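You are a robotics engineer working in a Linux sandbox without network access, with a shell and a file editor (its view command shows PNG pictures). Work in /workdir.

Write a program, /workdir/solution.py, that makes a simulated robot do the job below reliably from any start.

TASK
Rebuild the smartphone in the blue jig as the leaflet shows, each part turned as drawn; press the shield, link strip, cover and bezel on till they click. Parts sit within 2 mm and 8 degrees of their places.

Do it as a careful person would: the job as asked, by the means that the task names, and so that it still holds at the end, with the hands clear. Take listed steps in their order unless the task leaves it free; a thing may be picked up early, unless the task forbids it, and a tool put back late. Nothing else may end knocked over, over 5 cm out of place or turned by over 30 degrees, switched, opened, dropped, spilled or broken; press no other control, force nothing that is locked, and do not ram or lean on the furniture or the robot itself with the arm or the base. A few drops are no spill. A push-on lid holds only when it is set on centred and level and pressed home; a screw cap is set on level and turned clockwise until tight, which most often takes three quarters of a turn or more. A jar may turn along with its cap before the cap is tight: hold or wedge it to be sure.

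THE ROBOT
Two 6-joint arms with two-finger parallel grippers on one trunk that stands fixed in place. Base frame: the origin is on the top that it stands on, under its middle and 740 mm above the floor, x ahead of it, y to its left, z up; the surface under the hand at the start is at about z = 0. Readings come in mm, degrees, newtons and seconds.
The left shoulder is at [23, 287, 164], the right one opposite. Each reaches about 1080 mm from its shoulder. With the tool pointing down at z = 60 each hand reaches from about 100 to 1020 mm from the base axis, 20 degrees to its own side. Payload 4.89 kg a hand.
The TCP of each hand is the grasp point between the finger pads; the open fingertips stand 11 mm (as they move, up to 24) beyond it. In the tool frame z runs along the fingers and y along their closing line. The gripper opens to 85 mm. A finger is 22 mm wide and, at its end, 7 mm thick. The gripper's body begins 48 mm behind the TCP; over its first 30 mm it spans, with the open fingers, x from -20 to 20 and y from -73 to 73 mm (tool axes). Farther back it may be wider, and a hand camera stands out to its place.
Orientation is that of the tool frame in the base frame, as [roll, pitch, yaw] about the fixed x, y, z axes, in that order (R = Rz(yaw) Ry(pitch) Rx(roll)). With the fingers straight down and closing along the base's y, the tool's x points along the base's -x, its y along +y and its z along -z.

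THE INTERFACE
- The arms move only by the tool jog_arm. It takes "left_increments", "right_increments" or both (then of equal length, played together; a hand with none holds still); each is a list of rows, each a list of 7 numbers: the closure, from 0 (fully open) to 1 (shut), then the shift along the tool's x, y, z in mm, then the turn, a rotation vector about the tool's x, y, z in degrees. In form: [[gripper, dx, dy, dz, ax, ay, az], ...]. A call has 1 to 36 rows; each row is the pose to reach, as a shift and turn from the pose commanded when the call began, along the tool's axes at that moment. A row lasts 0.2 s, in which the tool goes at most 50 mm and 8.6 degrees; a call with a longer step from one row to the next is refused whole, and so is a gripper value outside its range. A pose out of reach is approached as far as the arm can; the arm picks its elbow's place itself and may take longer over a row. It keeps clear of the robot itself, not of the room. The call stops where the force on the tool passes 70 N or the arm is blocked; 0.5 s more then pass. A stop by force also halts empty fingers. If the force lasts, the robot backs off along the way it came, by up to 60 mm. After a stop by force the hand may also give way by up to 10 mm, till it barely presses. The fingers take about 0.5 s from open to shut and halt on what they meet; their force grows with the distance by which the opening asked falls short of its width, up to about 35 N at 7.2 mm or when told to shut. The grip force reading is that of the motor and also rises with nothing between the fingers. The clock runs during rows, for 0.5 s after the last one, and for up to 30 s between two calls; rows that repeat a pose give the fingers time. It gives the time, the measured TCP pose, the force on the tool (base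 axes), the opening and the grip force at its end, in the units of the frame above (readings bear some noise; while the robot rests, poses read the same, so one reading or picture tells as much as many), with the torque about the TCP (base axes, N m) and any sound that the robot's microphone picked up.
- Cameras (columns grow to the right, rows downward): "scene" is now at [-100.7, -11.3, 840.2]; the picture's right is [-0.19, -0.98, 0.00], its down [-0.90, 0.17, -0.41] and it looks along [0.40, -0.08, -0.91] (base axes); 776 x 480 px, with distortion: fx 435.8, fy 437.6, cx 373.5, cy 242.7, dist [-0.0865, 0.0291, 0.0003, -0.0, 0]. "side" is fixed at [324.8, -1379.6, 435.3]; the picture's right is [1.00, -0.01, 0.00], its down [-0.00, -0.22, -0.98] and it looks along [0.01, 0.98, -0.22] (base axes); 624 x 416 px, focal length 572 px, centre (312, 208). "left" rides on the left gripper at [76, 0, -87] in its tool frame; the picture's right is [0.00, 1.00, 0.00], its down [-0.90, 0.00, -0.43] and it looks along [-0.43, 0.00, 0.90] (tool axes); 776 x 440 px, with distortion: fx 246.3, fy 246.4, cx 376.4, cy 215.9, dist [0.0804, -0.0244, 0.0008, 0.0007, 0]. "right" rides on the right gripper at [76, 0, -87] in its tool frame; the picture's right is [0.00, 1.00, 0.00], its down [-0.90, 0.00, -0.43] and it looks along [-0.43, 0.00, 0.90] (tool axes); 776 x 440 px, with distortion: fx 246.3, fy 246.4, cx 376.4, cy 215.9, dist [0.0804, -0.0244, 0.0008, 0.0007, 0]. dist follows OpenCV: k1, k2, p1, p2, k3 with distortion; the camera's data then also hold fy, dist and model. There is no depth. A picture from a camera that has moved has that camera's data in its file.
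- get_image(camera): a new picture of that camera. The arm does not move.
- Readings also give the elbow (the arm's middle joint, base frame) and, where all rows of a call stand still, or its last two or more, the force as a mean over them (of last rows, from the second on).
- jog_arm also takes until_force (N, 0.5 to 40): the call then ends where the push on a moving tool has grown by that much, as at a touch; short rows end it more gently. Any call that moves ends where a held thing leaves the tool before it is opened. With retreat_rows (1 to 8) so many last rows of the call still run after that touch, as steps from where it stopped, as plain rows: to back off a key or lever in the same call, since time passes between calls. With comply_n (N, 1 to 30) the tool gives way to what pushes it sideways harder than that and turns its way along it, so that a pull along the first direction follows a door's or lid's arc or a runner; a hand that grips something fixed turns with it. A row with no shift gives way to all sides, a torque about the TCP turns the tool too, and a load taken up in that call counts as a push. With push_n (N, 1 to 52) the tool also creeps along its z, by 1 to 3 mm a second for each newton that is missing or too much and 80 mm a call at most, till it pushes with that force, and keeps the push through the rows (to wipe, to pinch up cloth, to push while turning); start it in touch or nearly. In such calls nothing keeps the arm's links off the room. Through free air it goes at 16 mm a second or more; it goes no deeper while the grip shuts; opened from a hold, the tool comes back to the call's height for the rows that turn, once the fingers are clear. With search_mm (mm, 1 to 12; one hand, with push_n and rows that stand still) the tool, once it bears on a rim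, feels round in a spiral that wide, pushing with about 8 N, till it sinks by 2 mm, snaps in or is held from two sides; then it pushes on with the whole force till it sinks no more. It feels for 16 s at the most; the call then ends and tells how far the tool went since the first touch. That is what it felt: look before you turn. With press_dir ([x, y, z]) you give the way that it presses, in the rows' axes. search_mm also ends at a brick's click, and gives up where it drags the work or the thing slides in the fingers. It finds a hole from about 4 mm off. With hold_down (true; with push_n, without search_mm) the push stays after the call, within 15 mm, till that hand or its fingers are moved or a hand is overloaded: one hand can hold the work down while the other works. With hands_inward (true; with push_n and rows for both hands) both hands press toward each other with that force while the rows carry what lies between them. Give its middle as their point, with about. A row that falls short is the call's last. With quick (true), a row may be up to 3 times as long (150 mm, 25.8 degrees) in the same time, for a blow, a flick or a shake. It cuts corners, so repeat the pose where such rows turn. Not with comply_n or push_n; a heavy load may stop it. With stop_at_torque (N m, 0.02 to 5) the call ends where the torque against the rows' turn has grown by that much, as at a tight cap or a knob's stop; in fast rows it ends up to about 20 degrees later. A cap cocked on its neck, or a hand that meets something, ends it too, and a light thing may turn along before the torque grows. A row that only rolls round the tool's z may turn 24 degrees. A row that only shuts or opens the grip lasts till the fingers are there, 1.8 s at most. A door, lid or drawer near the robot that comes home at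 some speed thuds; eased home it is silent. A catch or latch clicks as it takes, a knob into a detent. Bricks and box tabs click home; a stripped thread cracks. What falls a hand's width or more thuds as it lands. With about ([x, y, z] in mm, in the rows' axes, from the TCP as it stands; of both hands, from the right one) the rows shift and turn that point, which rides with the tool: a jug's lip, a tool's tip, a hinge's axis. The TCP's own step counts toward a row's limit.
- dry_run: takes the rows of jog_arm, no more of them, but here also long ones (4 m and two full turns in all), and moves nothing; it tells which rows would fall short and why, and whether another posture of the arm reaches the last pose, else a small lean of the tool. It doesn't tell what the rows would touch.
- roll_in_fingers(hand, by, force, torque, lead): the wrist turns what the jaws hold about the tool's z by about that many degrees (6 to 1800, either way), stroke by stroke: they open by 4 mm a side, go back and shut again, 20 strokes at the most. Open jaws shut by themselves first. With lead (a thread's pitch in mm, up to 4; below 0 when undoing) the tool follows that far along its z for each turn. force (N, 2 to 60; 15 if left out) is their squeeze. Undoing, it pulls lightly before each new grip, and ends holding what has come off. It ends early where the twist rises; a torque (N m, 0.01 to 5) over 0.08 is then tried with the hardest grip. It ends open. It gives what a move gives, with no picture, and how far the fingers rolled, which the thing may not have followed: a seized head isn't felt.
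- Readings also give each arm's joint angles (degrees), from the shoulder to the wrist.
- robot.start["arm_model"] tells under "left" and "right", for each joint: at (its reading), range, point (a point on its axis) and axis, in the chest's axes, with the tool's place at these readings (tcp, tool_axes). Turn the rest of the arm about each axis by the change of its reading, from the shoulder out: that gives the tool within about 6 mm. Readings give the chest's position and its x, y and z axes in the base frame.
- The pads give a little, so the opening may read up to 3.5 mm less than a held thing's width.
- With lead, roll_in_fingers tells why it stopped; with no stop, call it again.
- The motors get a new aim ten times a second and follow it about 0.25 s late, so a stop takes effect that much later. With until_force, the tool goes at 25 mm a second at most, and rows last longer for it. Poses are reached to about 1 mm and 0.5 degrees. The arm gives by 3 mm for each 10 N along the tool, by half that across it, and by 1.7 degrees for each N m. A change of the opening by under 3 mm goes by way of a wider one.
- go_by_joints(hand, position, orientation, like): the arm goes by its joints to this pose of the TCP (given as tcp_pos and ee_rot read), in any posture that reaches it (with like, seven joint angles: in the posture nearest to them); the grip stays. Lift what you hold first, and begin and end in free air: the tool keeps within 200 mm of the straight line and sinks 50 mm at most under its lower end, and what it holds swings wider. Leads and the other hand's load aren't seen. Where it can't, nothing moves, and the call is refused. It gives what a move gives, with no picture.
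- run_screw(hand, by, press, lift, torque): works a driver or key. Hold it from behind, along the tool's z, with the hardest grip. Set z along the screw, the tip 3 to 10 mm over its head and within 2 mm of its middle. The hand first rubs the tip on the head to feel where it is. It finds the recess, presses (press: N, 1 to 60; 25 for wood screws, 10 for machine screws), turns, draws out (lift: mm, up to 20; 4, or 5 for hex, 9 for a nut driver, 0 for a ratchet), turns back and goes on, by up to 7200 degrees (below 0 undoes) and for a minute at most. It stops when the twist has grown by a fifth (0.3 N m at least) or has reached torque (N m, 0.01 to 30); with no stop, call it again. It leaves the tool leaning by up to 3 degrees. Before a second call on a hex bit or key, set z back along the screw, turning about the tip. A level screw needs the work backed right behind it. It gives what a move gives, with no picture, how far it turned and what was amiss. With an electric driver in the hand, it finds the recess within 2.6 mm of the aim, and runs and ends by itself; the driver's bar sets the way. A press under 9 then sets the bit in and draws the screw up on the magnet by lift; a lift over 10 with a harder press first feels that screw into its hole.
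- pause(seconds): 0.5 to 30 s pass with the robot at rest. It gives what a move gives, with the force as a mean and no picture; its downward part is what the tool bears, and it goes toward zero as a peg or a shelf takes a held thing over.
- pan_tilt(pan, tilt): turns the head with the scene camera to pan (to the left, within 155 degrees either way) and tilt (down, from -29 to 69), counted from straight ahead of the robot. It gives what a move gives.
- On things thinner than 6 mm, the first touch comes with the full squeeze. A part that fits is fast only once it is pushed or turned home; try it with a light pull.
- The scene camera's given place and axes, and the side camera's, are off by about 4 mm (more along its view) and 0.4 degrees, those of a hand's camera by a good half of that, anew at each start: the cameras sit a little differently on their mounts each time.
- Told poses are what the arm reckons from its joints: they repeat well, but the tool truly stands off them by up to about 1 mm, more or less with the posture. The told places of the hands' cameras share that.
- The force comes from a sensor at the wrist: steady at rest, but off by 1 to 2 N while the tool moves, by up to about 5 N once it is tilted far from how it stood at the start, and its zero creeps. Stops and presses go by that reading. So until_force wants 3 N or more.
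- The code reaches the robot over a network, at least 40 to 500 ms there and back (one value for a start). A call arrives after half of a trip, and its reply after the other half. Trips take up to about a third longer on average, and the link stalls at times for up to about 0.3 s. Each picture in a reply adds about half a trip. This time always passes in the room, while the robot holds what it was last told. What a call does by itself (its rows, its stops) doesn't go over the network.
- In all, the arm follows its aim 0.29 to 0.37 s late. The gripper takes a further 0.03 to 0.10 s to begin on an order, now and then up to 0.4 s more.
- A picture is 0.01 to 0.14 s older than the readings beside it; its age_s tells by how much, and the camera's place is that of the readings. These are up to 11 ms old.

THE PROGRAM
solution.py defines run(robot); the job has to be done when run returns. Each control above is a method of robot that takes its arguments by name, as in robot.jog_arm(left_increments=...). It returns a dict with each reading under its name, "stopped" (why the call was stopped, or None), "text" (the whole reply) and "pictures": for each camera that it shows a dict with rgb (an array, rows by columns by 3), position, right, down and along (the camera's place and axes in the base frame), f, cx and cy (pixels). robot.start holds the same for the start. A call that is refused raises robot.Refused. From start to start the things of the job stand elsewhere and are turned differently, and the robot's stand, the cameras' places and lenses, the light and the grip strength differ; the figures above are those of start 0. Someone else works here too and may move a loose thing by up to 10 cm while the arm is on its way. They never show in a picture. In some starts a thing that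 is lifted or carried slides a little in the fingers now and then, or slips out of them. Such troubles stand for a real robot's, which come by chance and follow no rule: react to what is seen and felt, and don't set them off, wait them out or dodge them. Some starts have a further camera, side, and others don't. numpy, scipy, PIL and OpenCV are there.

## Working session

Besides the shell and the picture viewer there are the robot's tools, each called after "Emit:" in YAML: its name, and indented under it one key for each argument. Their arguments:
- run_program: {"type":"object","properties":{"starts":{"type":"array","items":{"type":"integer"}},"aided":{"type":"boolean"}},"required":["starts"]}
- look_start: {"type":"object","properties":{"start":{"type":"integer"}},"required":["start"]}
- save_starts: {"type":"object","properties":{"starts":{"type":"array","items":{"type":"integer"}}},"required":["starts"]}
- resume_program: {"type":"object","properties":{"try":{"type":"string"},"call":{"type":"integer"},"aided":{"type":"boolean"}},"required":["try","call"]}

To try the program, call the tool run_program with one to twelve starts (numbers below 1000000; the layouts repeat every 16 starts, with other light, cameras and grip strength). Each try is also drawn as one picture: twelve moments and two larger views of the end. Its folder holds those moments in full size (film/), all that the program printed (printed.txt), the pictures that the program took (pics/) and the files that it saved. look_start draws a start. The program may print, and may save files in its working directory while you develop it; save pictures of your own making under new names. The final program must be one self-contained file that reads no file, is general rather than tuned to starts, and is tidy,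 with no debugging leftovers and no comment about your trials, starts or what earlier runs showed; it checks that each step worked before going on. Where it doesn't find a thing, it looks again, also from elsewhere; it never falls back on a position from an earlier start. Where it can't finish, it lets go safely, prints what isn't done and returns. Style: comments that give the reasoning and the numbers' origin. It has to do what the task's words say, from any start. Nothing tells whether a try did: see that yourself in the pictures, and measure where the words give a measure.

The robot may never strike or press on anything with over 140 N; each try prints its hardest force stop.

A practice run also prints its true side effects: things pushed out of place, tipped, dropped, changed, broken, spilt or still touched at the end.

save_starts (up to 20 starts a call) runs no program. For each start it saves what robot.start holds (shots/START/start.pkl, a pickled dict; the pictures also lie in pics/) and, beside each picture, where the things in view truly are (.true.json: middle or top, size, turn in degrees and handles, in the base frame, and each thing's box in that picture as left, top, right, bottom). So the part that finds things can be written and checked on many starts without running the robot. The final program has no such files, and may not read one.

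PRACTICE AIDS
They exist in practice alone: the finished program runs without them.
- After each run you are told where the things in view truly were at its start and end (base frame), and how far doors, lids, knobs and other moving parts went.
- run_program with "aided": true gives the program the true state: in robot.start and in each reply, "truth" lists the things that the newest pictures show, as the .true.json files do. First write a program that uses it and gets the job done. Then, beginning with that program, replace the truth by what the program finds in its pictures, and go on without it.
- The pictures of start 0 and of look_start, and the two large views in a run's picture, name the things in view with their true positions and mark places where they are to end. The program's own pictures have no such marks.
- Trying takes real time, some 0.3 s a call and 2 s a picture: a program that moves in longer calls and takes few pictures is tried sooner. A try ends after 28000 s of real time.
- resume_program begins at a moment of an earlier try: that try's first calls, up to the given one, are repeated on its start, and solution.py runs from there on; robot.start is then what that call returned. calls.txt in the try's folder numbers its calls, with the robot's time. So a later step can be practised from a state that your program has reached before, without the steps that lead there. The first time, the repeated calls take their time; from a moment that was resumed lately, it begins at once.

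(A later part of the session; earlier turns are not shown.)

```bash
cd /workdir && cat src/g_work.py
```

```text
TRAVEL = 66  # TCP height for travel: the fingertips pass 19 mm over the frame's floor
CHECK_POSES = [down(u, 35, 42, 90) for u in (-90, 90)]  # each shows the whole phone, 72 degrees apart


def spot(plans, part, rivals=()):
    """The part's pose, in the one of the plans that shows it best."""
    def best(p, plan):
        return plan.matches(p.faces, np.median(plan.rgb, (0, 1)), p.period, detail=20, rim=3)[0]
    (likeness, H), plan = max(((best(part, plan), plan) for plan in plans), key=lambda found: found[0][0])
    note(" spot", round(likeness, 2), six(H)[[0, 1, 2, 5]])
    if likeness < 0.5:
        raise NotThere("it is not to be seen there")
    if likeness < 0.8:
        for rival in rivals:
            if rival is not part and 0.5 < rival.radius / part.radius < 2:
                other, R = best(rival, plan)
                if other > likeness and norm(R[:2, 3] - H[:2, 3]) < max(part.radius, rival.radius):
                    raise NotThere(f"what lies there looks more like the {rival.name}")
    return raised(H, -part.hi[2])


def from_afar(part):
    """Options for a fit that starts some millimetres off."""
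    return {"blurs": np.geomspace(max(3, part.radius / 9), LENS_BLUR, 14), "haste": 1.6}


class Hand(Arm):
    """An arm at work on the phone; `frame` is the frame's floor as this arm reckons it."""

    def calibrate(self, F):
        """Feel the height of the frame's floor, then fit the frame and the camera's mount to
        seven views. Half a turn of the wrist tells a shifted camera from a shifted frame, and
        the views from the sides tell a turned camera from a shifted one."""
        self.set_opening(85)
        self.go(F @ down(0, 30, 110, 90), 400)
        likeness, F = Plan([self.look()], F[:2, 3], F[2, 3], (240, 240), 1).matches(JIG, WOOD, detail=60)[0]
        note("jig", likeness, six(F))
        if likeness < 0.4:
            raise NotThere("the jig is not there")
        self.set_opening(0)
        above = F @ down(-5.5, -11.5, 42, 90)
        self.go(raised(above, -8), TRAVEL)
        if not self.touch(20):
            raise Trouble("the frame's floor was not felt")
        F = at_height(F, self.T[2, 3] - tip(0) - 0.1)
        self.lift(above)
        views = []
        for u, v, heading in ((-90, 35, 90), (0, 35, 90), (90, 35, 90), (65, 0, 0), (0, 0, 0), (-65, 0, 180), (0, 0, 180)):
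            self.set_opening(0 if heading == 90 else 85)
            self.go(F @ down(u, v, 42, heading))
            views.append(self.look())
        for faces, blurs in ((PADS, (6, 5, 4, 3, 2, 1.5)), (FRAME, (1.2, 1, 0.8, 0.8))):
            def model(x):
                return faces, [inv(view.tool @ self.mount @ pose(x[:3], x[3:6])) @ F @ flat(x[6], x[7], 0, x[8])
                               for view in views]
            x, _ = fit(views, model, [3, 3, 3, 0.5, 0.5, 0.5, 5, 5, 5], blurs)
            self.mount, F = self.mount @ pose(x[:3], x[3:6]), F @ flat(x[6], x[7], 0, x[8])
        self.frame = F
        for view in views:
            view.T = view.tool @ self.mount
        scatter = max(norm(refine([view], FRAME, F, [2, 2, 0, 0, 0, 2], blurs=(1.5, 1))[:3, 3] - F[:3, 3]) for view in views)
        note("scatter", scatter)
        if scatter > 1:
            raise NotThere("the views of the frame do not agree")
        note("mount", six(self.mount).round(3).tolist(), "frame", six(F).round(3).tolist())

    def clear_of_leaflet(self, T, G):
        """The leaflet stands behind the jig and the mats and leans back; hand and camera stay in front of both."""
        limit = max(self.frame[0, 3] + 60, G[0, 3] + 25)
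        return T[0, 3] < limit and (T @ self.mount)[0, 3] < limit + 35

    def viewpoints(self, part, G, heading, sides=(0,)):
        """Poses from which the camera looks straight down on the part and from so far to its sides;
        None if the arm reaches none."""
        for turn, scale in [(turn, scale) for scale in (1, 0.45) for turn in (0, 90, -90, 180)]:
            over = down(*G[:2, 3], TRAVEL + part.radius / 2, heading + turn)
            poses = [over @ pose((part.radius / 2 - 70, scale * side, 0)) for side in sides]
            if all(self.clear_of_leaflet(T, G) and self.reaches(T, TRAVEL) for T in poses):
                return poses
        return None

    def overlook(self, part, G):
        """A view of the whole way from G to the phone, for comparing with later. The camera is 300
        over the table and sees 85 back from its place, and much farther ahead and to the sides."""
        u, v, _ = apply(inv(self.frame), G[:3, 3])
        self.set_opening(85)
        for nearer in (0, 50, 100):
            T = self.frame @ down(u / 2, min(v - part.radius + nearer, -80) + 125, 195, 90)
            if self.reaches(T, TRAVEL):
                break
        self.go(T, TRAVEL)
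        return self.look()

    def measure(self, part, G, top, rivals):
        """The pose of a part on its post, from a view straight down and a slanted one from over its grasp."""
        self.set_opening(part.width + 24)
        self.go(top, TRAVEL)
        views = [self.look()]
        plan = Plan(views, G[:2, 3], G[2, 3] + part.hi[2], [2 * part.radius + 40] * 2, 0.7)
        H = part.turned_near(spot([plan], part, rivals), yaw_of(G))
        self.go(at_height(H @ part.grasp(), TRAVEL))
        views.append(self.look())
        H = refine(views, part.faces, H, [3, 3, 3, 0, 0, 5 * (part.period > 1)], **from_afar(part))
        note(part.name, "at", six(H)[[0, 1, 2, 5]], true(views[1], part))
        if abs(H[2, 3] - G[2, 3]) > 4:
            raise NotThere("it is not on its post")
        return at_height(H, G[2, 3])

    def examine(self, part, G, poses, rivals):
        """The pose of a part that lies anyhow near G. The views, laid over each other, agree only
        at its true level; from there a fit finds its tilt too."""
        self.set_opening(85)
        views = []
        for T in poses:
            self.go(T, TRAVEL)
            views.append(self.look())
        note(" truly", true(views[-1], part))
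        phone = apply(self.frame, block(0, 0, 60, 132, -2, RIM, GREY)[0][0])
        beside = [view.without([phone]) for view in views]
        H = spot([Plan(views if z > -3 else beside, G[:2, 3], self.frame[2, 3] + z, [3 * part.radius + 36] * 2, 0.7)
                  for z in range(TABLE + 2, 16, 3)], part, rivals)
        views = views if H[2, 3] + part.hi[2] > self.frame[2, 3] - 3 else beside
        spread = [3, 3, 3, 15, 15 * (part is not STRIP), 8 * (part.period > 1)]
        H = refine(views, part.faces, H, spread, **from_afar(part))
        H = refine(views, part.faces, H, spread, blurs=(1.2, 1, 0.8, 0.8), inner=True)
        note(part.name, "found at", six(H), "tilt", np.degrees(np.arccos(H[2, 2])))
        if np.ptp(apply(H, part.box())[:4, 2]) < 1.3:  # no more tilt than the fit's own scatter
            H = flat(*H[:3, 3], yaw_of(H))
        return part.turned_near(H, yaw_of(G))

    def slip(self, grip):
        """How far the held part lies from its place in the grip, along the tool's y and z."""
        def model(x):
            return grip.part.faces, [inv(self.mount) @ pose((0, x[0], x[1])) @ grip.held]
        return fit([self.look()], model, [1, 2], inner=True)[0]

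    def check_grip(self, grip):
        if abs(self.width - grip.width) > 1.3:
            note("   WIDTH", self.width, grip.width)
            raise Trouble("it is not in the fingers")

    def reach_down(self, grip, G, beyond=0.0):
        """Bring the open fingers round the part at G, feeling the way; True if they got deep enough."""
        T = G @ inv(grip.held)
        near = T @ pose((0, 0, -7))
        self.set_opening(grip.width + 6)
        self.go(raised(near, 20 * (beyond > 0)), TRAVEL)
        if self.play(self.line(self.aim, near, 4) + self.line(near, T @ pose((0, 0, beyond)), 1.4), until_force=4):
            note("   TOUCHED", (inv(T) @ self.T)[2, 3], self.force)
        return apply(inv(G) @ self.T, (0, 0, tip(grip.width)))[2] < grip.part.shoulder - 0.5

    def close_on(self, grip, G):
        """Shut the fingers on the part at G, and note where it then lies in them."""
        self.open_to(grip.width - 2.5)
        self.check_grip(grip)
        self.source = self.aim
        off = (inv(self.T) @ G - grip.held)[:3, 3]
        note(" grip", self.width, grip.width, self.force, "off", off)
        grip.held = shifted(grip.held, off * (1, 0, 1))  # the pads centre and square it
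        grip.seen_at = self.slip(grip)
        return grip

    def take(self, part, G, on_post):
        """Grip the part at G; returns the grip."""
        if on_post:
            grip = Grip(part, inv(part.grasp()), part.width, True)
            if self.reach_down(grip, G):
                return self.close_on(grip, G)
            self.rise()
        tried, seat = set(), self.frame @ part.seat
        for kind, grip in ways_to_grip(part, G, self.bodies):
            ends = [(H @ inv(grip.held), H) for H in (G, seat)]
            if kind not in tried and all(self.clear_of_leaflet(T, H) and self.reaches(T, TRAVEL) for T, H in ends):
                note(" way", kind, six(inv(grip.held))[:3] - (0, 0, tip(grip.width)), grip.usual, grip.width)
                if self.reach_down(grip, G, 1.5):
                    return self.close_on(grip, G)
                self.rise()
                tried.add(kind)
                if len(tried) == 4:
                    break
        raise Trouble("the fingers find no room round it")

    def carry(self, grip, G):
        """Bring the part to G, 4 mm over whatever is near, so that a fall would be short."""
        def skimming(T):
            points = apply(T, grip.points())
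            room = min(headroom(self.bodies, points, 45).min() - 4, points[:, 2].min() - self.frame[2, 3])
            return raised(T, -room)
        T = G @ inv(grip.held)
        up, across = skimming(self.aim), [skimming(S) for S in self.swing(self.aim, T, 30)]
        self.follow(drop(self, grip, self.line(self.aim, up) + [up] + across + self.line(across[-1], T) + [T] * 2))
        self.check_grip(grip)
        slid = self.slip(grip) - grip.seen_at
        note(" in hand", grip.seen_at, slid, self.width, true(VIEWS[-1], grip.part), six(self.T @ grip.held)[[0, 1, 2, 5]])
        if 1 < slid[1] < 4 and abs(slid[0]) < 0.5:  # the pads keep it centred, or the fit has gone astray
            note("   SLID")
            grip.held = shifted(grip.held, (0, 0, slid[1]))

    def release(self, grip):
        self.check_grip(grip)
        self.heard.clear()
        self.open_to(grip.width + 3)
        self.source = None
        self.play(self.line(self.aim, raised(self.aim, 12)))

    def place(self, grip):
        """Let the part drop into its pocket from as low as the fingers get: no finger fits in beside it."""
        def lowest():
            T = self.frame @ raised(grip.part.seat, 1.5) @ inv(grip.held)
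            fingers = apply(T, finger_points(grip.width, 1.5))
            room = min(headroom(self.bodies, fingers, 0).min(), fingers[:, 2].min() - self.frame[2, 3] - RIM)
            return raised(T, max(0, 0.3 - room))
        self.carry(grip, raised(lowest(), 5) @ grip.held)
        T = lowest()
        T = spoil(self, grip.part, T)
        self.lift(T)
        self.trim(T, grip.held[:3, 3], 0.55)
        note(" release at", six(inv(self.frame @ grip.part.seat) @ self.T @ grip.held), self.force)
        self.release(grip)

    def put_down(self, grip, G):
        self.carry(grip, raised(G, 5))
        self.touch(5, 4, 1.4)
        self.release(grip)

    def inspect(self, part, fitted=None):
        """Where the part lies against its seat. A push may have shifted the frame in the jig: given
        the parts fitted so far, the frame is first measured anew by what they leave uncovered."""
        views = []
        self.set_opening(0)
        for T in CHECK_POSES:
            self.go(self.frame @ T, TRAVEL)
            views.append(self.look())
        if fitted is not None and COVER not in fitted + [part]:
            covered = [apply(self.frame @ p.seat, p.box(1)) for p in fitted + [part]]
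            F = refine([view.without(covered) for view in views], FRAME, self.frame, [0.5, 0.5, 0, 0, 0, 0.5], blurs=(1, 0.8, 0.8))
            note(" frame moved", six(inv(self.frame) @ F)[[0, 1, 5]])
            self.frame = F
        seat = self.frame @ part.seat
        off = inv(seat) @ refine(views, part.faces, seat, [2, 2, 2, 4, 4 * (part is not STRIP), 4], inner=True)
        note(" lies", six(off), "rise", part.errors(off)[:4, 2], true(views[0], part))
        return off

    def bear_on(self, T, point):
        """Bring the shut fingers down to a touch near T; returns the way back. `point` is what touches."""
        self.set_opening(0)
        above = self.frame @ at_height(down(*apply(inv(self.frame) @ T, point), heading_of(inv(self.frame) @ T)), 45)
        self.go(above, TRAVEL)
        self.play(self.line(above, raised(T, 8)) + [raised(T, 3.5)] * 3)
        if not self.touch(8):
            self.lift(above)
            raise Trouble("nothing was felt where it should lie")
        return above

    def nudge(self, part, off):
        """Drag a part towards its seat with an edge of the shut fingers.

        Friction alone often fails to pull a part off a rib. So the fingers lean by 20 degrees and
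        set their low edge down just outside the part: their end then wedges it inward."""
        reach = np.maximum(part.hi[:2] - (9, 6), 0)
        spots = np.array([(a * reach[0], b * reach[1], 0) for a in (-1, 1) for b in (-1, 1)])
        rises = part.errors(off)[:4, 2]
        uphill = np.array([rises @ (-1, -1, 1, 1), rises @ (-1, 1, -1, 1), 0]) / 2
        ways = (spots - apply(off, spots)) * (1, 1, 0) - 0.5 * uphill
        k, axis = np.unravel_index(np.argmax(np.abs(ways)), ways.shape)
        point, inward = spots[k] + (0, 0, part.shoulder), np.eye(3)[axis] * np.sign(ways[k, axis])
        way = ways[k] * (min(norm(ways[k]), 2) + 1.5) / norm(ways[k])
        if part not in CLICKS:
            point[axis], way = -inward[axis] * (part.hi[axis] + 1.5), way + 2 * inward
        T = self.frame @ pose(turn=20 * np.cross(inward, (0, 0, 1))) @ down(0, 0, 0, 90)
        edge = (11 * inward[1], 7 * inward[0], tip(0))
        above = self.bear_on(shifted(T, apply(self.frame @ part.seat @ off, point) - apply(T, edge)), edge)
        a = apply(inv(self.frame) @ self.T, edge)
        end = shifted(self.aim, self.frame[:3, :3] @ way)
        self.play([self.aim] * 4 + self.line(self.aim, end, 0.5) + [end] * 3, push_n=4, press_dir=(-self.aim[2, :3]).tolist())
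        note(" NUDGED", point, ways[k], "from", a, "to", apply(inv(self.frame) @ self.T, edge), self.force)
        self.lift(above)

    def click(self, part):
        """Press the part with the flat of the shut fingers; True once it has clicked."""
        u, v, home, heading = CLICKS[part]
        above = self.bear_on(self.frame @ down(u, v, home + 1 + tip(0), heading), (0, 0, tip(0)))

        def height():
            return self.T[2, 3] - tip(0) - self.frame[2, 3] - home
        note(" touch", height(), self.heard)
        for force in (6, 9, 12):
            if "snap" not in self.heard:
                self.play([self.aim] * 6, push_n=force)
                note(" press", force, height(), self.heard)
        clicked = self.heard[-1:] == ["snap"] or height() < -0.1
        self.lift(above)
        return clicked

    def seat(self, part, fitted):
        """See that the part which was let go is home, and help it there."""
        for nudges in range(6):
            off = self.inspect(part, fitted if nudges else None)
            errors = np.abs(part.errors(off))
            if errors[4:, :2].max() < 2 and self.click(part) if part in CLICKS else errors[:4, 2].max() < 1.2:
                return
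            if nudges == 5 or norm(off[:2, 3]) > 4.5:
                raise Trouble("it does not sit in its place")
            self.nudge(part, off)

    def slide_in(self, grip):
        """Put the SIM tray's nose into the slot, let go, and push the tray home from behind."""
        def nose_at(u, dv=0, dz=0):
            return self.frame @ flat(u - 11, TRAY.seat[1, 3] + dv, TRAY.seat[2, 3] + dz)
        self.carry(grip, nose_at(-35, 0, 3))
        held = grip.held
        for dv, dz in ((0, 0), (0, 0.6), (0, -0.6), (-0.8, 0), (0.8, 0), (0, 1.2), (0, -1.2)):
            before, inside_slot = (nose_at(u, dv, dz) @ inv(held) for u in (-33, -19))
            self.lift(before)
            self.trim(before, held[:3, 3])
            self.play(self.line(self.aim, inside_slot, 0.7) + [inside_slot] * 2, until_force=4)
            self.check_grip(grip)
            nose = apply(inv(self.frame) @ self.T @ held, (11, 0, 0))
            note(" nose", dv, dz, nose, self.force)
            if nose[0] > -23:
                break
            self.play(self.line(self.aim, shifted(self.aim, self.frame[:3, 0] * (-33 - nose[0])), 2))
        else:
            raise Trouble("it does not go into its slot")
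        self.open_to(TRAY.width + 6)
        self.source = None
        behind, home = (self.frame @ down(u, TRAY.seat[1, 3], tip(0) - 2, 0) for u in (-58, -40))
        self.lift(behind)
        self.open_to(0)
        self.play(self.line(behind, home, 0.7), until_force=5)
        note(" pushed", apply(inv(self.frame) @ self.T, (-11, 0, tip(0))), self.force)
        self.play(self.line(self.aim, behind, 4))
        self.rise()
        self.go(self.frame @ down(-30, 95, 40, 90), TRAVEL)
        cap = self.frame @ TRAY.seat @ flat(-9.9, 0, 2.3)
        plan = Plan([self.look()], cap[:2, 3], cap[2, 3], (26, 26), 0.25)
        redness = np.log((plan.rgb[..., 0] + 1) / (plan.rgb[..., 1:].max(2) + 1))
        red = np.argwhere(redness > max(redness.max() - 0.45, 0)) * plan.step + plan.corner - cap[:2, 3]
        note(" cap", len(red) * plan.step ** 2, red.mean(0), redness.max())
        if len(red) * plan.step ** 2 < 5 or (np.abs(red.mean(0) @ cap[:2, :2]) > (1.3, 4)).any():
            raise Trouble("its red cap is not at the frame's wall")

    def rise(self):
        self.lift(down(*self.aim[:2, 3], max(self.aim[2, 3], TRAVEL), heading_of(self.aim)))

    def let_go(self):
        """Open the hand and rise; a part that it still holds goes back to where it was taken."""
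        if self.source is not None:
            self.rise()
            if self.width > 85 * (1 - self.grip) + 1:
                self.go(raised(self.source, 7), TRAVEL)
                self.touch(6.5, 4, 1.4)
        self.source = None
        self.open_to(self.width + 6)
        self.rise()
```

```bash
cd /workdir && cat src/h_job.py src/f_grip.py
```

```text
class Job:
    def __init__(self, robot):
        self.robot = robot
        self.left, self.right = Hand(robot, "left"), Hand(robot, "right")
        self.hand, self.fitted, self.mats = None, [], []
        self.sightings = []  # (part, pose) for all that looked like a part in the first survey
        self.places, self.posts = {}, {}  # each part's last known pose, and its pose on its post
        self.before = None  # a hand, and its view of the table before it last moved the present part

    def use(self, hand):
        """One arm works at a time; the other waits folded back, out of its way."""
        if hand is not self.hand:
            if self.hand:
                self.hand.withdraw()
                self.hand.park()
            self.hand = hand
            hand.withdraw()
        return hand

    def find_jig(self):
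        for pan, tilt in ((-10, 62), (15, 55), (-35, 55)):
            self.robot.pan_tilt(pan=pan, tilt=tilt)
            picture = self.robot.get_image(camera="scene")["pictures"]["scene"]
            plan = Plan([View(picture, np.eye(4), told_pose(picture))], (400, 0), 23, (700, 1200), 2)
            likeness, F = plan.matches(JIG, WOOD, detail=28)[0]
            note("scene", likeness, six(F))
            if likeness > 0.5:
                return F
        raise Trouble("the blue jig is not to be seen")

    def prepare(self):
        for hand in (self.left, self.right):
            hand.settle(hand.T)
            hand.stand(0, HIGH)  # drawn in first: at full stretch the swing would meet the side wall
            hand.park()
        F = self.find_jig()
        for hand in (self.right, self.left):
            self.use(hand).calibrate(F)
        self.take_stock(self.survey([-20]))

    def survey(self, rows):
        """Views of the table on both sides of the jig from above, in rows so far beyond the jig."""
        hand, views = self.use(self.left), []
        x, y = hand.frame[:2, 3]
        hand.set_opening(85)
        for k, dx in enumerate(rows):
            for dy in np.arange(300, -381, -85)[::(-1) ** k]:
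                T = down(x + dx, y + dy, 120, -90)
                if hand.reaches(T, 120):
                    hand.go(T, 120)
                    views.append(hand.look())
        return views

    def plan(self, views, z, step):
        F = self.left.frame
        return Plan(views, F[:2, 3] - 30, F[2, 3] + z, (500, 900), step)

    def take_stock(self, views):
        """Find the two mats, and share out the places on them among the parts, the surest matches first."""
        F, found = self.left.frame, []
        for M, w, h in self.plan(views, MAT_TOP, 2).mats(F[0, 3] + 170):
            note("mat", six(M)[[0, 1, 5]], w, h)
            self.mats.append(slab(M, w, h, 0))
            # The parts lie about square on their mat, which also tells which way up a symmetric one is.
            yaw = yaw_of(F) + wrap(yaw_of(M) - yaw_of(F), 180)
            plan = Plan(views, M[:2, 3], F[2, 3] + POST + 3.5, (320, 320), 1)
            found += [(likeness, part, flat(*G[:2, 3], F[2, 3] + POST, yaw)) for part in PARTS
                      for likeness, G in plan.matches(part.faces, MAT, 20, 10, detail=17, start=yaw - 7)
                      if inside(self.mats[-1][:, :2], G[None, :2, 3]) > 8]
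        self.sightings = [match[1:] for match in sorted(found, key=lambda match: -match[0])]
        for part, G in self.sightings:
            if part not in self.places and not any(p.covers(H, G) for p, H in self.places.items()):
                self.places[part] = G
                note("stock", part.name, six(G)[[0, 1, 5]], true_any(part))
        self.posts = dict(self.places)

    def bodies(self, part):
        """All that is known to stand on the table but the part itself. A post is half as wide as its part."""
        F = self.hand.frame
        posts = [slab(G, *(p.hi - p.lo)[:2] / 2 + 1, 0) for p, G in self.posts.items()]
        others = [body for p, G in self.places.items() if p is not part
                  for body in p.bodies(F @ p.seat if p in self.fitted else G)]
        return jig_bodies(F) + self.mats + posts + others

    def guesses(self, part):
        """Places to look for the part: where the table has changed since it was taken, where it
        was last, and then wherever new surveys show something like it."""
        last = self.places.get(part, self.left.frame)
        if self.before:
            hand, before = self.before
            self.use(hand).set_opening(85)
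            hand.go(before.tool, TRAVEL)
            middle = (last[:2, 3] + hand.frame[:2, 3]) / 2
            size = np.abs(last[:2, 3] - hand.frame[:2, 3]) + 260
            for G in changes(before, hand.look(), middle, hand.frame[2, 3] + POST, size, apply(last, part.box(3))):
                yield G @ flat(yaw=yaw_of(last)), False
        yield last, last is self.posts.get(part)
        if not self.before:
            emptied = [(p, self.posts[p]) for p in self.fitted if p in self.posts] + [(part, last)]
            yield from [(G, True) for p, G in self.sightings
                        if p is part and not any(q.covers(H, G) for q, H in emptied)][:3]
        for rows in ([-20], [-110, 40]):
            plan = self.plan(self.survey(rows), POST, 1.2)
            others = [G for p, G in self.places.items() if p is not part and p not in self.fitted]
            found = [G for _, G in plan.matches(part.faces, MAT, part.period, 8)]
            for G in sorted(found, key=lambda G: any(norm(G[:2, 3] - H[:2, 3]) < 8 for H in others))[:3]:
                yield G, False

    def locate(self, part):
        """The part's pose and whether it is on its post; the hand that reaches it is then in use."""
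        for G, posted in self.guesses(part):
            note("guess", part.name, six(G)[[0, 1, 5]])
            if G[0, 3] > max([self.left.frame[0, 3] + 80] + [mat[:, 0].max() for mat in self.mats]):
                continue  # that is where the leaflet stands, with pictures of all the parts
            for hand in (self.hand, self.right if self.hand is self.left else self.left):
                poses = self.use(hand).viewpoints(part, G, 180 * (G[0, 3] > hand.frame[0, 3] - 10), (-55, 55, 0))
                if poses and hand.reaches(at_height(G @ part.grasp(), 40), TRAVEL):
                    break
            else:
                continue
            before = hand, hand.overlook(part, G)
            top = hand.viewpoints(part, G, heading_of(G @ part.grasp())) if posted else None
            for on_post in (True, False) if top else (False,):
                try:
                    G = hand.measure(part, G, top[0], PARTS) if on_post else hand.examine(part, G, poses, PARTS)
                except NotThere as trouble:
                    note(" NOT THERE", trouble)
                    continue
                self.places[part], self.before, hand.bodies = G, before, self.bodies(part)
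                if on_post:
                    self.posts[part] = G
                return G, on_post
        raise Trouble("it is nowhere to be seen")

    def install(self, part):
        self.before, stuck = None, False
        for _ in range(ATTEMPTS):
            try:
                G, on_post = self.locate(part)
                hand = self.hand
                seat = hand.frame @ part.seat
                beside_seat = np.abs(part.errors(inv(seat) @ part.turned_near(G, yaw_of(seat)))[:, :2]).max() < 4
                if part is TRAY:
                    grip = hand.take(part, G, on_post)
                    if not grip.usual:
                        hand.put_down(grip, self.posts[part])
                        self.places[part], self.before = self.posts[part], None
                        continue
                    hand.slide_in(grip)
                else:
                    if stuck or not beside_seat:
                        stuck = False
                        hand.place(hand.take(part, G, on_post))
                    stuck = True
                    hand.seat(part, self.fitted)
                self.fitted.append(part)
                return
            except Trouble as trouble:
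                print(f"{part.name}: {trouble}")
                note("TROUBLE", str(trouble)[:150])
                self.hand.let_go()
                if "nowhere" in str(trouble): break
        raise Trouble("it could not be fitted")


ATTEMPTS = 6


def run(robot):
    job = Job(robot)
    try:
        job.prepare()
        for part in PARTS:
            mark(job, part)
            job.install(part)
        print("The phone is rebuilt.")
    except (Trouble, robot.Refused) as trouble:
        print(f"Stopped: {trouble}. Not fitted:", ", ".join(p.name for p in PARTS if p not in job.fitted))
    if job.hand:
        job.hand.let_go()
        job.hand.withdraw()


# Heights from the frame's floor.
TABLE, MAT_TOP, PLATE, POST, RIM = -23, -18, -17, -9.5, 3.5


def slab(T, w, h, z):
    return apply(T, block(0, 0, w, h, z, z, GREY)[0][0])


def jig_bodies(F):
    """The table, the jig's base plate and four corner stops, and the frame."""
    stops = [slab(F @ flat(a * u, b * v), w, h, RIM) for a in (-1, 1) for b in (-1, 1)
             for u, v, w, h in ((33.5, 62.5, 7, 21), (26.5, 69.5, 21, 7))]
    return [slab(F, 3000, 3000, TABLE), slab(F, 96, 160, PLATE)] + stops + [apply(F, face[0]) for face in FRAME]


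def headroom(bodies, points, margin):
    """How high each of the points is over the bodies, each widened by `margin`."""
    ground, xy = np.full(points.shape[:-1], -np.inf).ravel(), points.reshape(-1, 3)[:, :2]
    lo, hi = xy.min(0) - margin, xy.max(0) + margin
    for body in bodies:
        if (body[:, :2].max(0) > lo).all() and (body[:, :2].min(0) < hi).all():
            under = inside(body[:, :2], xy) > -margin
            ground[under] = np.maximum(ground[under], body[:, 2].max())
    return points[..., 2] - ground.reshape(points.shape[:-1])


def finger_points(width, gap):
    """Points on the fingers' ends and backs while they close from `gap` a side to `width`."""
    section = [(y, 0) for y in np.linspace(0.5, gap + 7, 5)] + [(gap + 7 + h / 3, h) for h in (7, 14, 21)]
    return np.array([(x, s * (width / 2 + y), tip(width) - h) for x in np.linspace(-11, 11, 9) for y, h in section
                     for s in (1, -1)])


class Grip:
    """A way to hold a part: its pose in the tool's frame, and the opening."""

    def __init__(self, part, held, width, usual):
        self.part, self.held, self.width, self.usual = part, held, width, usual

    def points(self):
        """The fingers' ends and the part's corners, in the tool's frame."""
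        return np.vstack([finger_points(self.width, 1.5), apply(self.held, self.part.box())])


def ways_to_grip(part, G, bodies):
    """The grips for a part that lies anyhow at G, the best first, and each with a name for its like.

    A grip is the better the more of the part's side the fingers cover without meeting anything,
    and the less it differs from the part's usual one."""
    ways = []
    lowest = apply(G, part.box())[:, 2].min()
    if lowest > bodies[0][0, 2] + 10:
        lowest -= 3  # it is up on something, and the fingers may reach under its level
    for turn in range(0, 360, 30 if part is MOTOR else 90):
        S = part.grasp() @ flat(yaw=turn)
        length, width = np.abs(S[:2, :2].T) @ (part.hi - part.lo)[:2]
        if turn % 180 and part is not MOTOR:
            S[:2, 3] = 0
        else:
            width = part.width
        if width > 78:
            continue
        slides = [x for x in range(-80, 81, 2) if abs((S @ pose((x, 0, 0)))[:2, 3] @ S[:2, 0]) < length / 2 + 5]
        slope = np.degrees(np.arcsin((G @ S)[2, 0]))
        for lean in (0, -slope) if abs(slope) > 8 else (0,):
            tools = [at_height(S @ pose((x, 0, 0)), 0) @ pose(turn=(0, lean, 0)) @ pose((0, 0, -tip(width))) for x in slides]
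            points = np.array([apply(G @ T, finger_points(width, 3)) for T in tools])
            room = [np.minimum(headroom(bodies, points, margin), points[..., 2] - lowest).min(1) for margin in (0, 1.5)]
            for x, T, tips in zip(slides, tools, np.maximum(-np.transpose(room), min(part.tips, 0))):
                merit = np.clip(part.shoulder - tips, -1, 3).mean() - 0.06 * abs(x) - 0.01 * abs(lean) - 0.2 * (turn > 0)
                if part.shoulder - tips[0] > 0.5:
                    grip = Grip(part, inv(raised(T, tips[0])), width, turn == 0 and x == 0 and lean == 0)
                    ways.append((merit, (turn % 180, round(T[:2, 3].sum() / 6)), grip))
    return [way[1:] for way in sorted(ways, key=lambda way: -way[0])]
```

```bash
cd /workdir && cat src/b_view.py src/c_fit.py src/f_find.py
```

```text
def told_pose(picture):
    T = pose(picture["position"])
    T[:3, :3] = Rotation.from_matrix(np.column_stack([picture[k] for k in ("right", "down", "along")])).as_matrix()
    return T


class View:
    """One picture of a hand's camera, with the poses of that camera (T) and of the tool."""
    _ideal = {}

    def __init__(self, picture, tool, mount):
        self.rgb, self.f = picture["rgb"], picture["f"]
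        self.K = np.array([[self.f, 0, picture["cx"]], [0, picture.get("fy", self.f), picture["cy"]], [0, 0, 1]])
        self.dist = np.array(picture.get("dist", np.zeros(5)), float)
        self.tool, self.T = tool, tool @ mount
        self.hidden = []

    @property
    def ideal(self):
        """For each pixel, where a lens without distortion would show it (px from the axis)."""
        key = self.K.tobytes() + self.dist.tobytes()
        if key not in View._ideal:
            h, w = self.rgb.shape[:2]
            uv = np.stack(np.meshgrid(np.arange(w), np.arange(h)), -1).reshape(-1, 1, 2).astype(float)
            rays = cv2.undistortPointsIter(uv, self.K, self.dist, None, None, (cv2.TERM_CRITERIA_COUNT, 20, 0))
            View._ideal[key] = (self.f * rays.reshape(h, w, 2)).astype(np.float32)
        return View._ideal[key]

    def without(self, bodies):
        view = copy(self)
        view.hidden = self.hidden + bodies
        return view

    def unhidden(self, xy):
        """Which of the ideal pixels xy no finger covers (`hidden`: convex bodies, base frame)."""
        free = np.ones(len(xy), bool)
        for body in self.hidden:
            c = apply(inv(self.T), body)
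            free &= inside(self.f * c[:, :2] / c[:, 2:], xy) < -1.5
        return free

    def pixel(self, points):
        c = apply(inv(self.T), points)
        x, y = (c[..., i] / np.maximum(c[..., 2], 1e-3) for i in (0, 1))
        k1, k2, p1, p2, k3 = self.dist
        r2 = x * x + y * y
        gain = 1 + r2 * (k1 + r2 * (k2 + r2 * k3))
        u = x * gain + 2 * p1 * x * y + p2 * (r2 + 2 * x * x)
        v = y * gain + p1 * (r2 + 2 * y * y) + 2 * p2 * x * y
        uv = np.stack([self.K[0, 0] * u + self.K[0, 2], self.K[1, 1] * v + self.K[1, 2]], -1)
        uv[r2 > 3.2] = -1e4  # beyond the picture's corners the lens formula folds back
        return uv

    def colours(self, points):
        """The picture's colours at a grid of points, and which of these it shows."""
        uv, c = self.pixel(points).astype(np.float32), apply(inv(self.T), points).reshape(-1, 3)
        shown = ((uv >= 0) & (uv <= np.subtract(self.rgb.shape[1::-1], 1))).all(2)
        shown &= self.unhidden(self.f * c[:, :2] / np.maximum(c[:, 2:], 1e-3)).reshape(shown.shape)
        return cv2.remap(self.rgb, uv[..., 0], uv[..., 1], cv2.INTER_LINEAR), shown


# A model is a list of convex faces (corners, colour), each painted over the ones before it.

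def block(u, v, w, h, z0, z1, colour, r=0.0):
    """A w x h block round (u, v) from height z0 to z1 with corner radius r; z0 = z1 is a print."""
    t = np.radians(np.arange(0, 91, 15 if 2 * r >= min(w, h) else 30) if r else [0])
    q = np.column_stack([w / 2 - r + r * np.cos(t), h / 2 - r + r * np.sin(t)])
    ring = np.vstack([q, (q * [-1, 1])[::-1], -q, (q * [1, -1])[::-1]]) + [u, v]
    top, foot = (np.column_stack([ring, np.full(len(ring), z)]) for z in (z1, z0))
    flanks = [(np.vstack([top, foot]), 0.6 * np.array(colour))] if z1 != z0 else []
    return flanks + [(top, np.array(colour, float))]


def disc(u, v, d, z0, z1, colour):
    return block(u, v, d, d, z0, z1, colour, d / 2)


def inside(corners, xy):
    """How far each of the points xy lies inside the corners' hull."""
    hull = cv2.convexHull(corners.astype(np.float32))[:, 0]
    edge = np.roll(hull, -1, 0) - hull
    length = norm(edge, axis=1)
    real = length > 1e-2
    normal = edge[real, ::-1] * np.float32([-1, 1]) / length[real, None]
    return (normal @ xy.T - (normal * hull[real]).sum(1)[:, None]).min(0)


def shares(faces, T, f, xy, blur):
    """Each face's share of each pixel (row 0: the background); T is the model's pose in the camera."""
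    W = np.zeros((len(faces) + 1, len(xy)), np.float32)
    W[0] = 1
    x, y = np.ascontiguousarray(xy.T)
    for k in range(len(faces), 0, -1):
        c = apply(T, faces[k - 1][0])
        c = (f * c[:, :2] / c[:, 2:]).astype(np.float32)
        lo, hi = c.min(0) - 4 * blur, c.max(0) + 4 * blur
        near = np.flatnonzero((x > lo[0]) & (x < hi[0]) & (y > lo[1]) & (y < hi[1]))
        W[k, near] = np.maximum(W[0, near] - ndtr(inside(c, xy[near]) / -blur), 0)
        W[0, near] -= W[k, near]
    return W


class Patch:
    """The piece of a picture round a model, with the colours that the model's faces have in it.

    Metal changes its colour with the angle and the light differs from day to day, so the colours
    are taken from the picture, and only the edges between them decide the pose."""

    def __init__(self, view, faces, T, blur, inner=False):
        self.view, self.blur = view, blur
        uv = view.pixel(apply(view.T @ T, np.vstack([face[0] for face in faces])))
        uv = uv[uv[:, 0] > -1e3]
        size = view.rgb.shape[1::-1]
        lo = np.clip(uv.min(0, initial=1e4) - 6 - 3 * blur, 0, size).astype(int)
        hi = np.clip(uv.max(0, initial=0) + 7 + 3 * blur, 0, size).astype(int)
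        self.seen = (hi - lo >= 12).all()
        if not self.seen:
            return
        window = np.s_[lo[1]:hi[1], lo[0]:hi[0]]
        rgb = view.rgb[window].astype(np.float32)
        if blur > LENS_BLUR:
            rgb = cv2.GaussianBlur(rgb, (0, 0), np.sqrt(blur ** 2 - LENS_BLUR ** 2))
        self.shape, rgb, xy = rgb.shape, rgb.reshape(-1, 3), view.ideal[window].reshape(-1, 2)
        W = shares(faces, T, view.f, xy, blur)
        free = view.unhidden(xy)
        A = (W * free).astype(float)
        self.colours = np.linalg.solve(A @ A.T + 0.3 * np.eye(len(A)), A @ rgb + 0.3 * rgb.mean(0))
        self.areas = A.sum(1)
        rest = rgb - W.T @ self.colours
        edge = (W.max(0) < 0.995) & free & (W[0] < (0.05 if inner else 2))
        self.seen = edge.sum() > 30
        # Shadows and sheen: each face's colour follows its own plain pixels nearby.
        self.local = np.repeat(self.colours[:, None].astype(np.float32), edge.sum(), 1)
        for k, plain in enumerate(A > 0.98):
            if plain.sum() > 20:
                sums = np.column_stack([rest * plain[:, None], plain]).astype(np.float32)
                sums = cv2.GaussianBlur(sums.reshape(*self.shape[:2], 4), (0, 0), 2.0).reshape(-1, 4)[edge]
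                self.local[k] += sums[:, :3] / (sums[:, 3:] + 0.003)
        self.xy, self.rgb, self.edge = xy[edge], rgb[edge], edge
        self.drawn = np.einsum("kn,knc->nc", W[:, edge], self.local)

    def draw(self, faces, T):
        return np.einsum("kn,knc->nc", shares(faces, T, self.view.f, self.xy, self.blur), self.local)


LENS_BLUR = 0.8  # px, the width of a sharp edge in the hands' pictures


def fit(views, model, spread, blurs=(2.0, 1.6, 1.2, 1.0, 0.8, 0.8, 0.8), inner=False, haste=1.0):
    """Gauss-Newton fit of a drawn model to pictures, from blurred to sharp.

    model(x) gives the faces and their pose in each view's camera; x starts at zero and is
    expected within `spread` of it (0 holds it). With `inner`, the sharp rounds leave out the
    model's outline, which ribs and neighbours disturb. The colours adapt to a wrong pose and so shorten
    each step, which `haste` makes up for from a rough start. Returns x and the last patches."""
    x, step, free = np.zeros(len(spread)), 0.05, np.flatnonzero(spread)
    for blur in blurs:
        faces, poses = model(x)
        moved = [model(x + step * e) for e in np.eye(len(x))[free]]
        H = np.diag((20 / np.array(spread, float)[free]) ** 2)  # 20: a pixel's scatter in grey levels
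        g = -H @ x[free]
        patches = [Patch(view, faces, T, blur, inner and blur < 1.3) for view, T in zip(views, poses)]
        for k, patch in enumerate(patches):
            if patch.seen:
                rest = patch.rgb - patch.drawn
                J = np.array([patch.draw(m[0], m[1][k]) - patch.drawn for m in moved], float) / step
                miss = norm(rest, axis=1)
                weight = 1 / (1 + (miss / max(2.5 * np.median(miss), 8)) ** 2)
                H += np.einsum("inc,jnc,n->ij", J, J, weight)
                g += np.einsum("inc,nc,n->i", J, rest, weight)
        x[free] += haste * np.linalg.solve(H, g)
    return x, [patch for patch in patches if patch.seen]


def refine(views, faces, G, spread, **options):
    """The pose near G at which the faces best match the views; spread: 3 shifts, 3 turns."""
    x, _ = fit(views, lambda x: (faces, [inv(view.T) @ G @ pose(x[:3], x[3:]) for view in views]), spread, **options)
    return G @ pose(x[:3], x[3:])


TINTS = np.float32([[0.58, 1.41, 0.82], [0.58, 0, -1.63], [0.58, -1.41, 0.82]])  # grey, and the two hues doubled


class Plan:
    """The level z round the point `middle` as the views show it, at `step` mm a pixel (rows: base x)."""

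    def __init__(self, views, middle, z, size, step):
        self.step, self.z = step, z
        self.corner = np.subtract(middle, np.divide(size, 2))
        xy = self.corner + step * np.mgrid[:round(size[0] / step), :round(size[1] / step)].transpose(1, 2, 0)
        points = np.dstack([xy, np.full(xy.shape[:2], z)])
        total, weights = np.zeros(points.shape), np.zeros(xy.shape[:2])
        for view in views:
            rgb, shown = view.colours(points)
            weight = shown * norm(points - view.T[:3, 3], axis=2) ** -3
            total, weights = total + rgb * weight[..., None], weights + weight
        self.known = weights > 0
        self.rgb = (total / np.where(self.known, weights, 1)[..., None]).astype(np.float32)
        self.rgb[~self.known] = np.median(self.rgb[self.known], 0) if self.known.any() else 0

    def mats(self, limit):
        """The two biggest grey patches short of x = limit, each as its rectangle's pose, width and length.

        The wood, which is most of the plan, tells what colour the mats have in this light."""
        xy = self.corner + self.step * np.indices(self.known.shape).transpose(1, 2, 0)
        colour = np.median(self.rgb, (0, 1)) * MAT / WOOD
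        for hue in (0.4, 0.17):  # roughly, then against the mats' own colour
            ratio = np.log((self.rgb + 1) / colour)
            grey = (xy[..., 0] < limit) & (np.ptp(ratio, axis=2) < hue) & (np.abs(ratio).max(2) < 0.5)
            grey = cv2.morphologyEx(grey.astype(np.uint8), cv2.MORPH_OPEN, np.ones((4, 4), np.uint8))
            if grey.any():
                colour = np.median(self.rgb[grey > 0], 0)
        _, labels, stats, _ = cv2.connectedComponentsWithStats(grey)
        for k in 1 + np.argsort(-stats[1:, 4])[:2]:
            middle, (w, h), yaw = cv2.minAreaRect(xy[labels == k].astype(np.float32))
            yield flat(*middle, self.z, yaw + 90 * (w > h)), min(w, h), max(w, h)

    def matches(self, faces, ground, period=360, count=1, detail=14, rim=5, start=0):
        """The best places of a model that lies on the colour `ground`, as (likeness, pose).

        The likeness is a correlation, 1 at best, so brightness and colour cast matter little.
        The model is compared at about `detail` pixels a side, with `rim` pixels of ground round it."""
        corners = np.vstack([face[0][:, :2] for face in faces])
        step = max(self.step, np.sqrt(np.ptp(corners, axis=0).prod()) / detail)
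        reach = norm(corners, axis=1).max() / step
        image = cv2.resize(self.rgb, None, fx=self.step / step, fy=self.step / step, interpolation=cv2.INTER_AREA)
        image = cv2.GaussianBlur(image, (0, 0), 0.7) @ TINTS
        image = np.dstack([image, (image ** 2).sum(2)])
        best, turned = np.full(image.shape[:2], -1.0), np.zeros(image.shape[:2])
        for yaw in start + np.linspace(0, period, int(np.radians(period) * reach / 2.5) + 1, endpoint=False):
            shape, mask = stencil(faces, ground, yaw, step, rim)
            sums = cv2.filter2D(image, -1, mask)
            spread = sums[..., 3] - (sums[..., :3] ** 2).sum(2) / mask.sum() + mask.sum() * 15 ** 2  # 15: mere grain
            score = sum(cv2.filter2D(image[..., c], -1, shape[..., c]) for c in range(3)) / np.sqrt(spread)
            turned[score > best], best = yaw, np.maximum(score, best)
        xy = self.corner + step * np.indices(best.shape).transpose(1, 2, 0) + (step - self.step) / 2
        found = []
        for _ in range(count):
            i, j = np.unravel_index(np.argmax(best), best.shape)
            found.append((best[i, j], flat(*xy[i, j], self.z, turned[i, j])))
            cv2.circle(best, (j, i), int(reach) + 2, -1, -1)
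        return found


def stencil(faces, ground, yaw, step, rim):
    """A model drawn from above on its shadow, less its mean and of length 1; and its mask."""
    outlines = [apply(flat(yaw=yaw), face[0])[:, 1::-1] / step for face in faces]
    half = np.ceil(np.abs(np.vstack(outlines)).max(0)).astype(int) + rim
    hulls = [cv2.convexHull(np.round(4 * (outline + half) + 1.5).astype(np.int32)) for outline in outlines]
    body = np.zeros(4 * (2 * half[::-1] + 1), np.float32)
    for hull in hulls:
        cv2.fillConvexPoly(body, hull, 1)
    rgb = np.float32(ground) * (1 - 0.6 * cv2.GaussianBlur(body, (0, 0), 12 / step))[..., None]
    for hull, face in zip(hulls, faces):
        cv2.fillConvexPoly(rgb, hull, face[1].tolist())
    mask = cv2.dilate(body, cv2.getStructuringElement(cv2.MORPH_ELLIPSE, (8 * rim + 1, 8 * rim + 1)))
    rgb, mask = (cv2.resize(a, None, fx=0.25, fy=0.25, interpolation=cv2.INTER_AREA) for a in (rgb, mask))
    shape = cv2.GaussianBlur(rgb, (0, 0), 0.9) @ TINTS
    shape -= (shape * mask[..., None]).sum((0, 1)) / mask.sum()
    return shape * mask[..., None] / np.sqrt((shape ** 2 * mask[..., None]).sum()), mask


def changes(before, after, middle, z, size, known):
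    """Where two views from one place differ, outside the body `known`: the middles, biggest change first."""
    a, b = (Plan([view], middle, z, size, 1) for view in (before, after))
    both = a.known & b.known
    gain = a.rgb[both].mean(0) / b.rgb[both].mean(0)
    change = norm(cv2.GaussianBlur((a.rgb - gain * b.rgb) * both[..., None], (0, 0), 2), axis=2)
    eye = before.T[:3, 3]
    shade = eye + (known - eye) * (z - eye[2]) / (known[:, 2:] - eye[2])
    there = cv2.fillConvexPoly(np.zeros_like(change), cv2.convexHull((shade[:, :2] - a.corner)[:, ::-1].astype(np.int32)), 1)
    gone = (change * there).max()
    note(" gone", gone)
    if gone < 25 and (both * there).sum() > 0.5 * there.sum():
        return []
    change *= 1 - there
    level = max(4 * np.median(change[both]), 0.25 * change.max())
    mask = cv2.morphologyEx((change > level).astype(np.uint8), cv2.MORPH_CLOSE, np.ones((9, 9), np.uint8))
    count, labels, _, middles = cv2.connectedComponentsWithStats(mask)
    sums = np.bincount(labels.ravel(), change.ravel() ** 2)
    order = [k for k in np.argsort(-sums) if k > 0][:3]
    note(" changes", round(float(np.median(change[both])), 1), round(float(change.max()), 1), [((a.corner + middles[k][::-1]).round().tolist(), round(sums[k])) for k in order])
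    return [flat(*(a.corner + middles[k][::-1]), z) for k in order if sums[k] > 0.1 * sums[order[0]] and change[labels == k].max() > 36]
```

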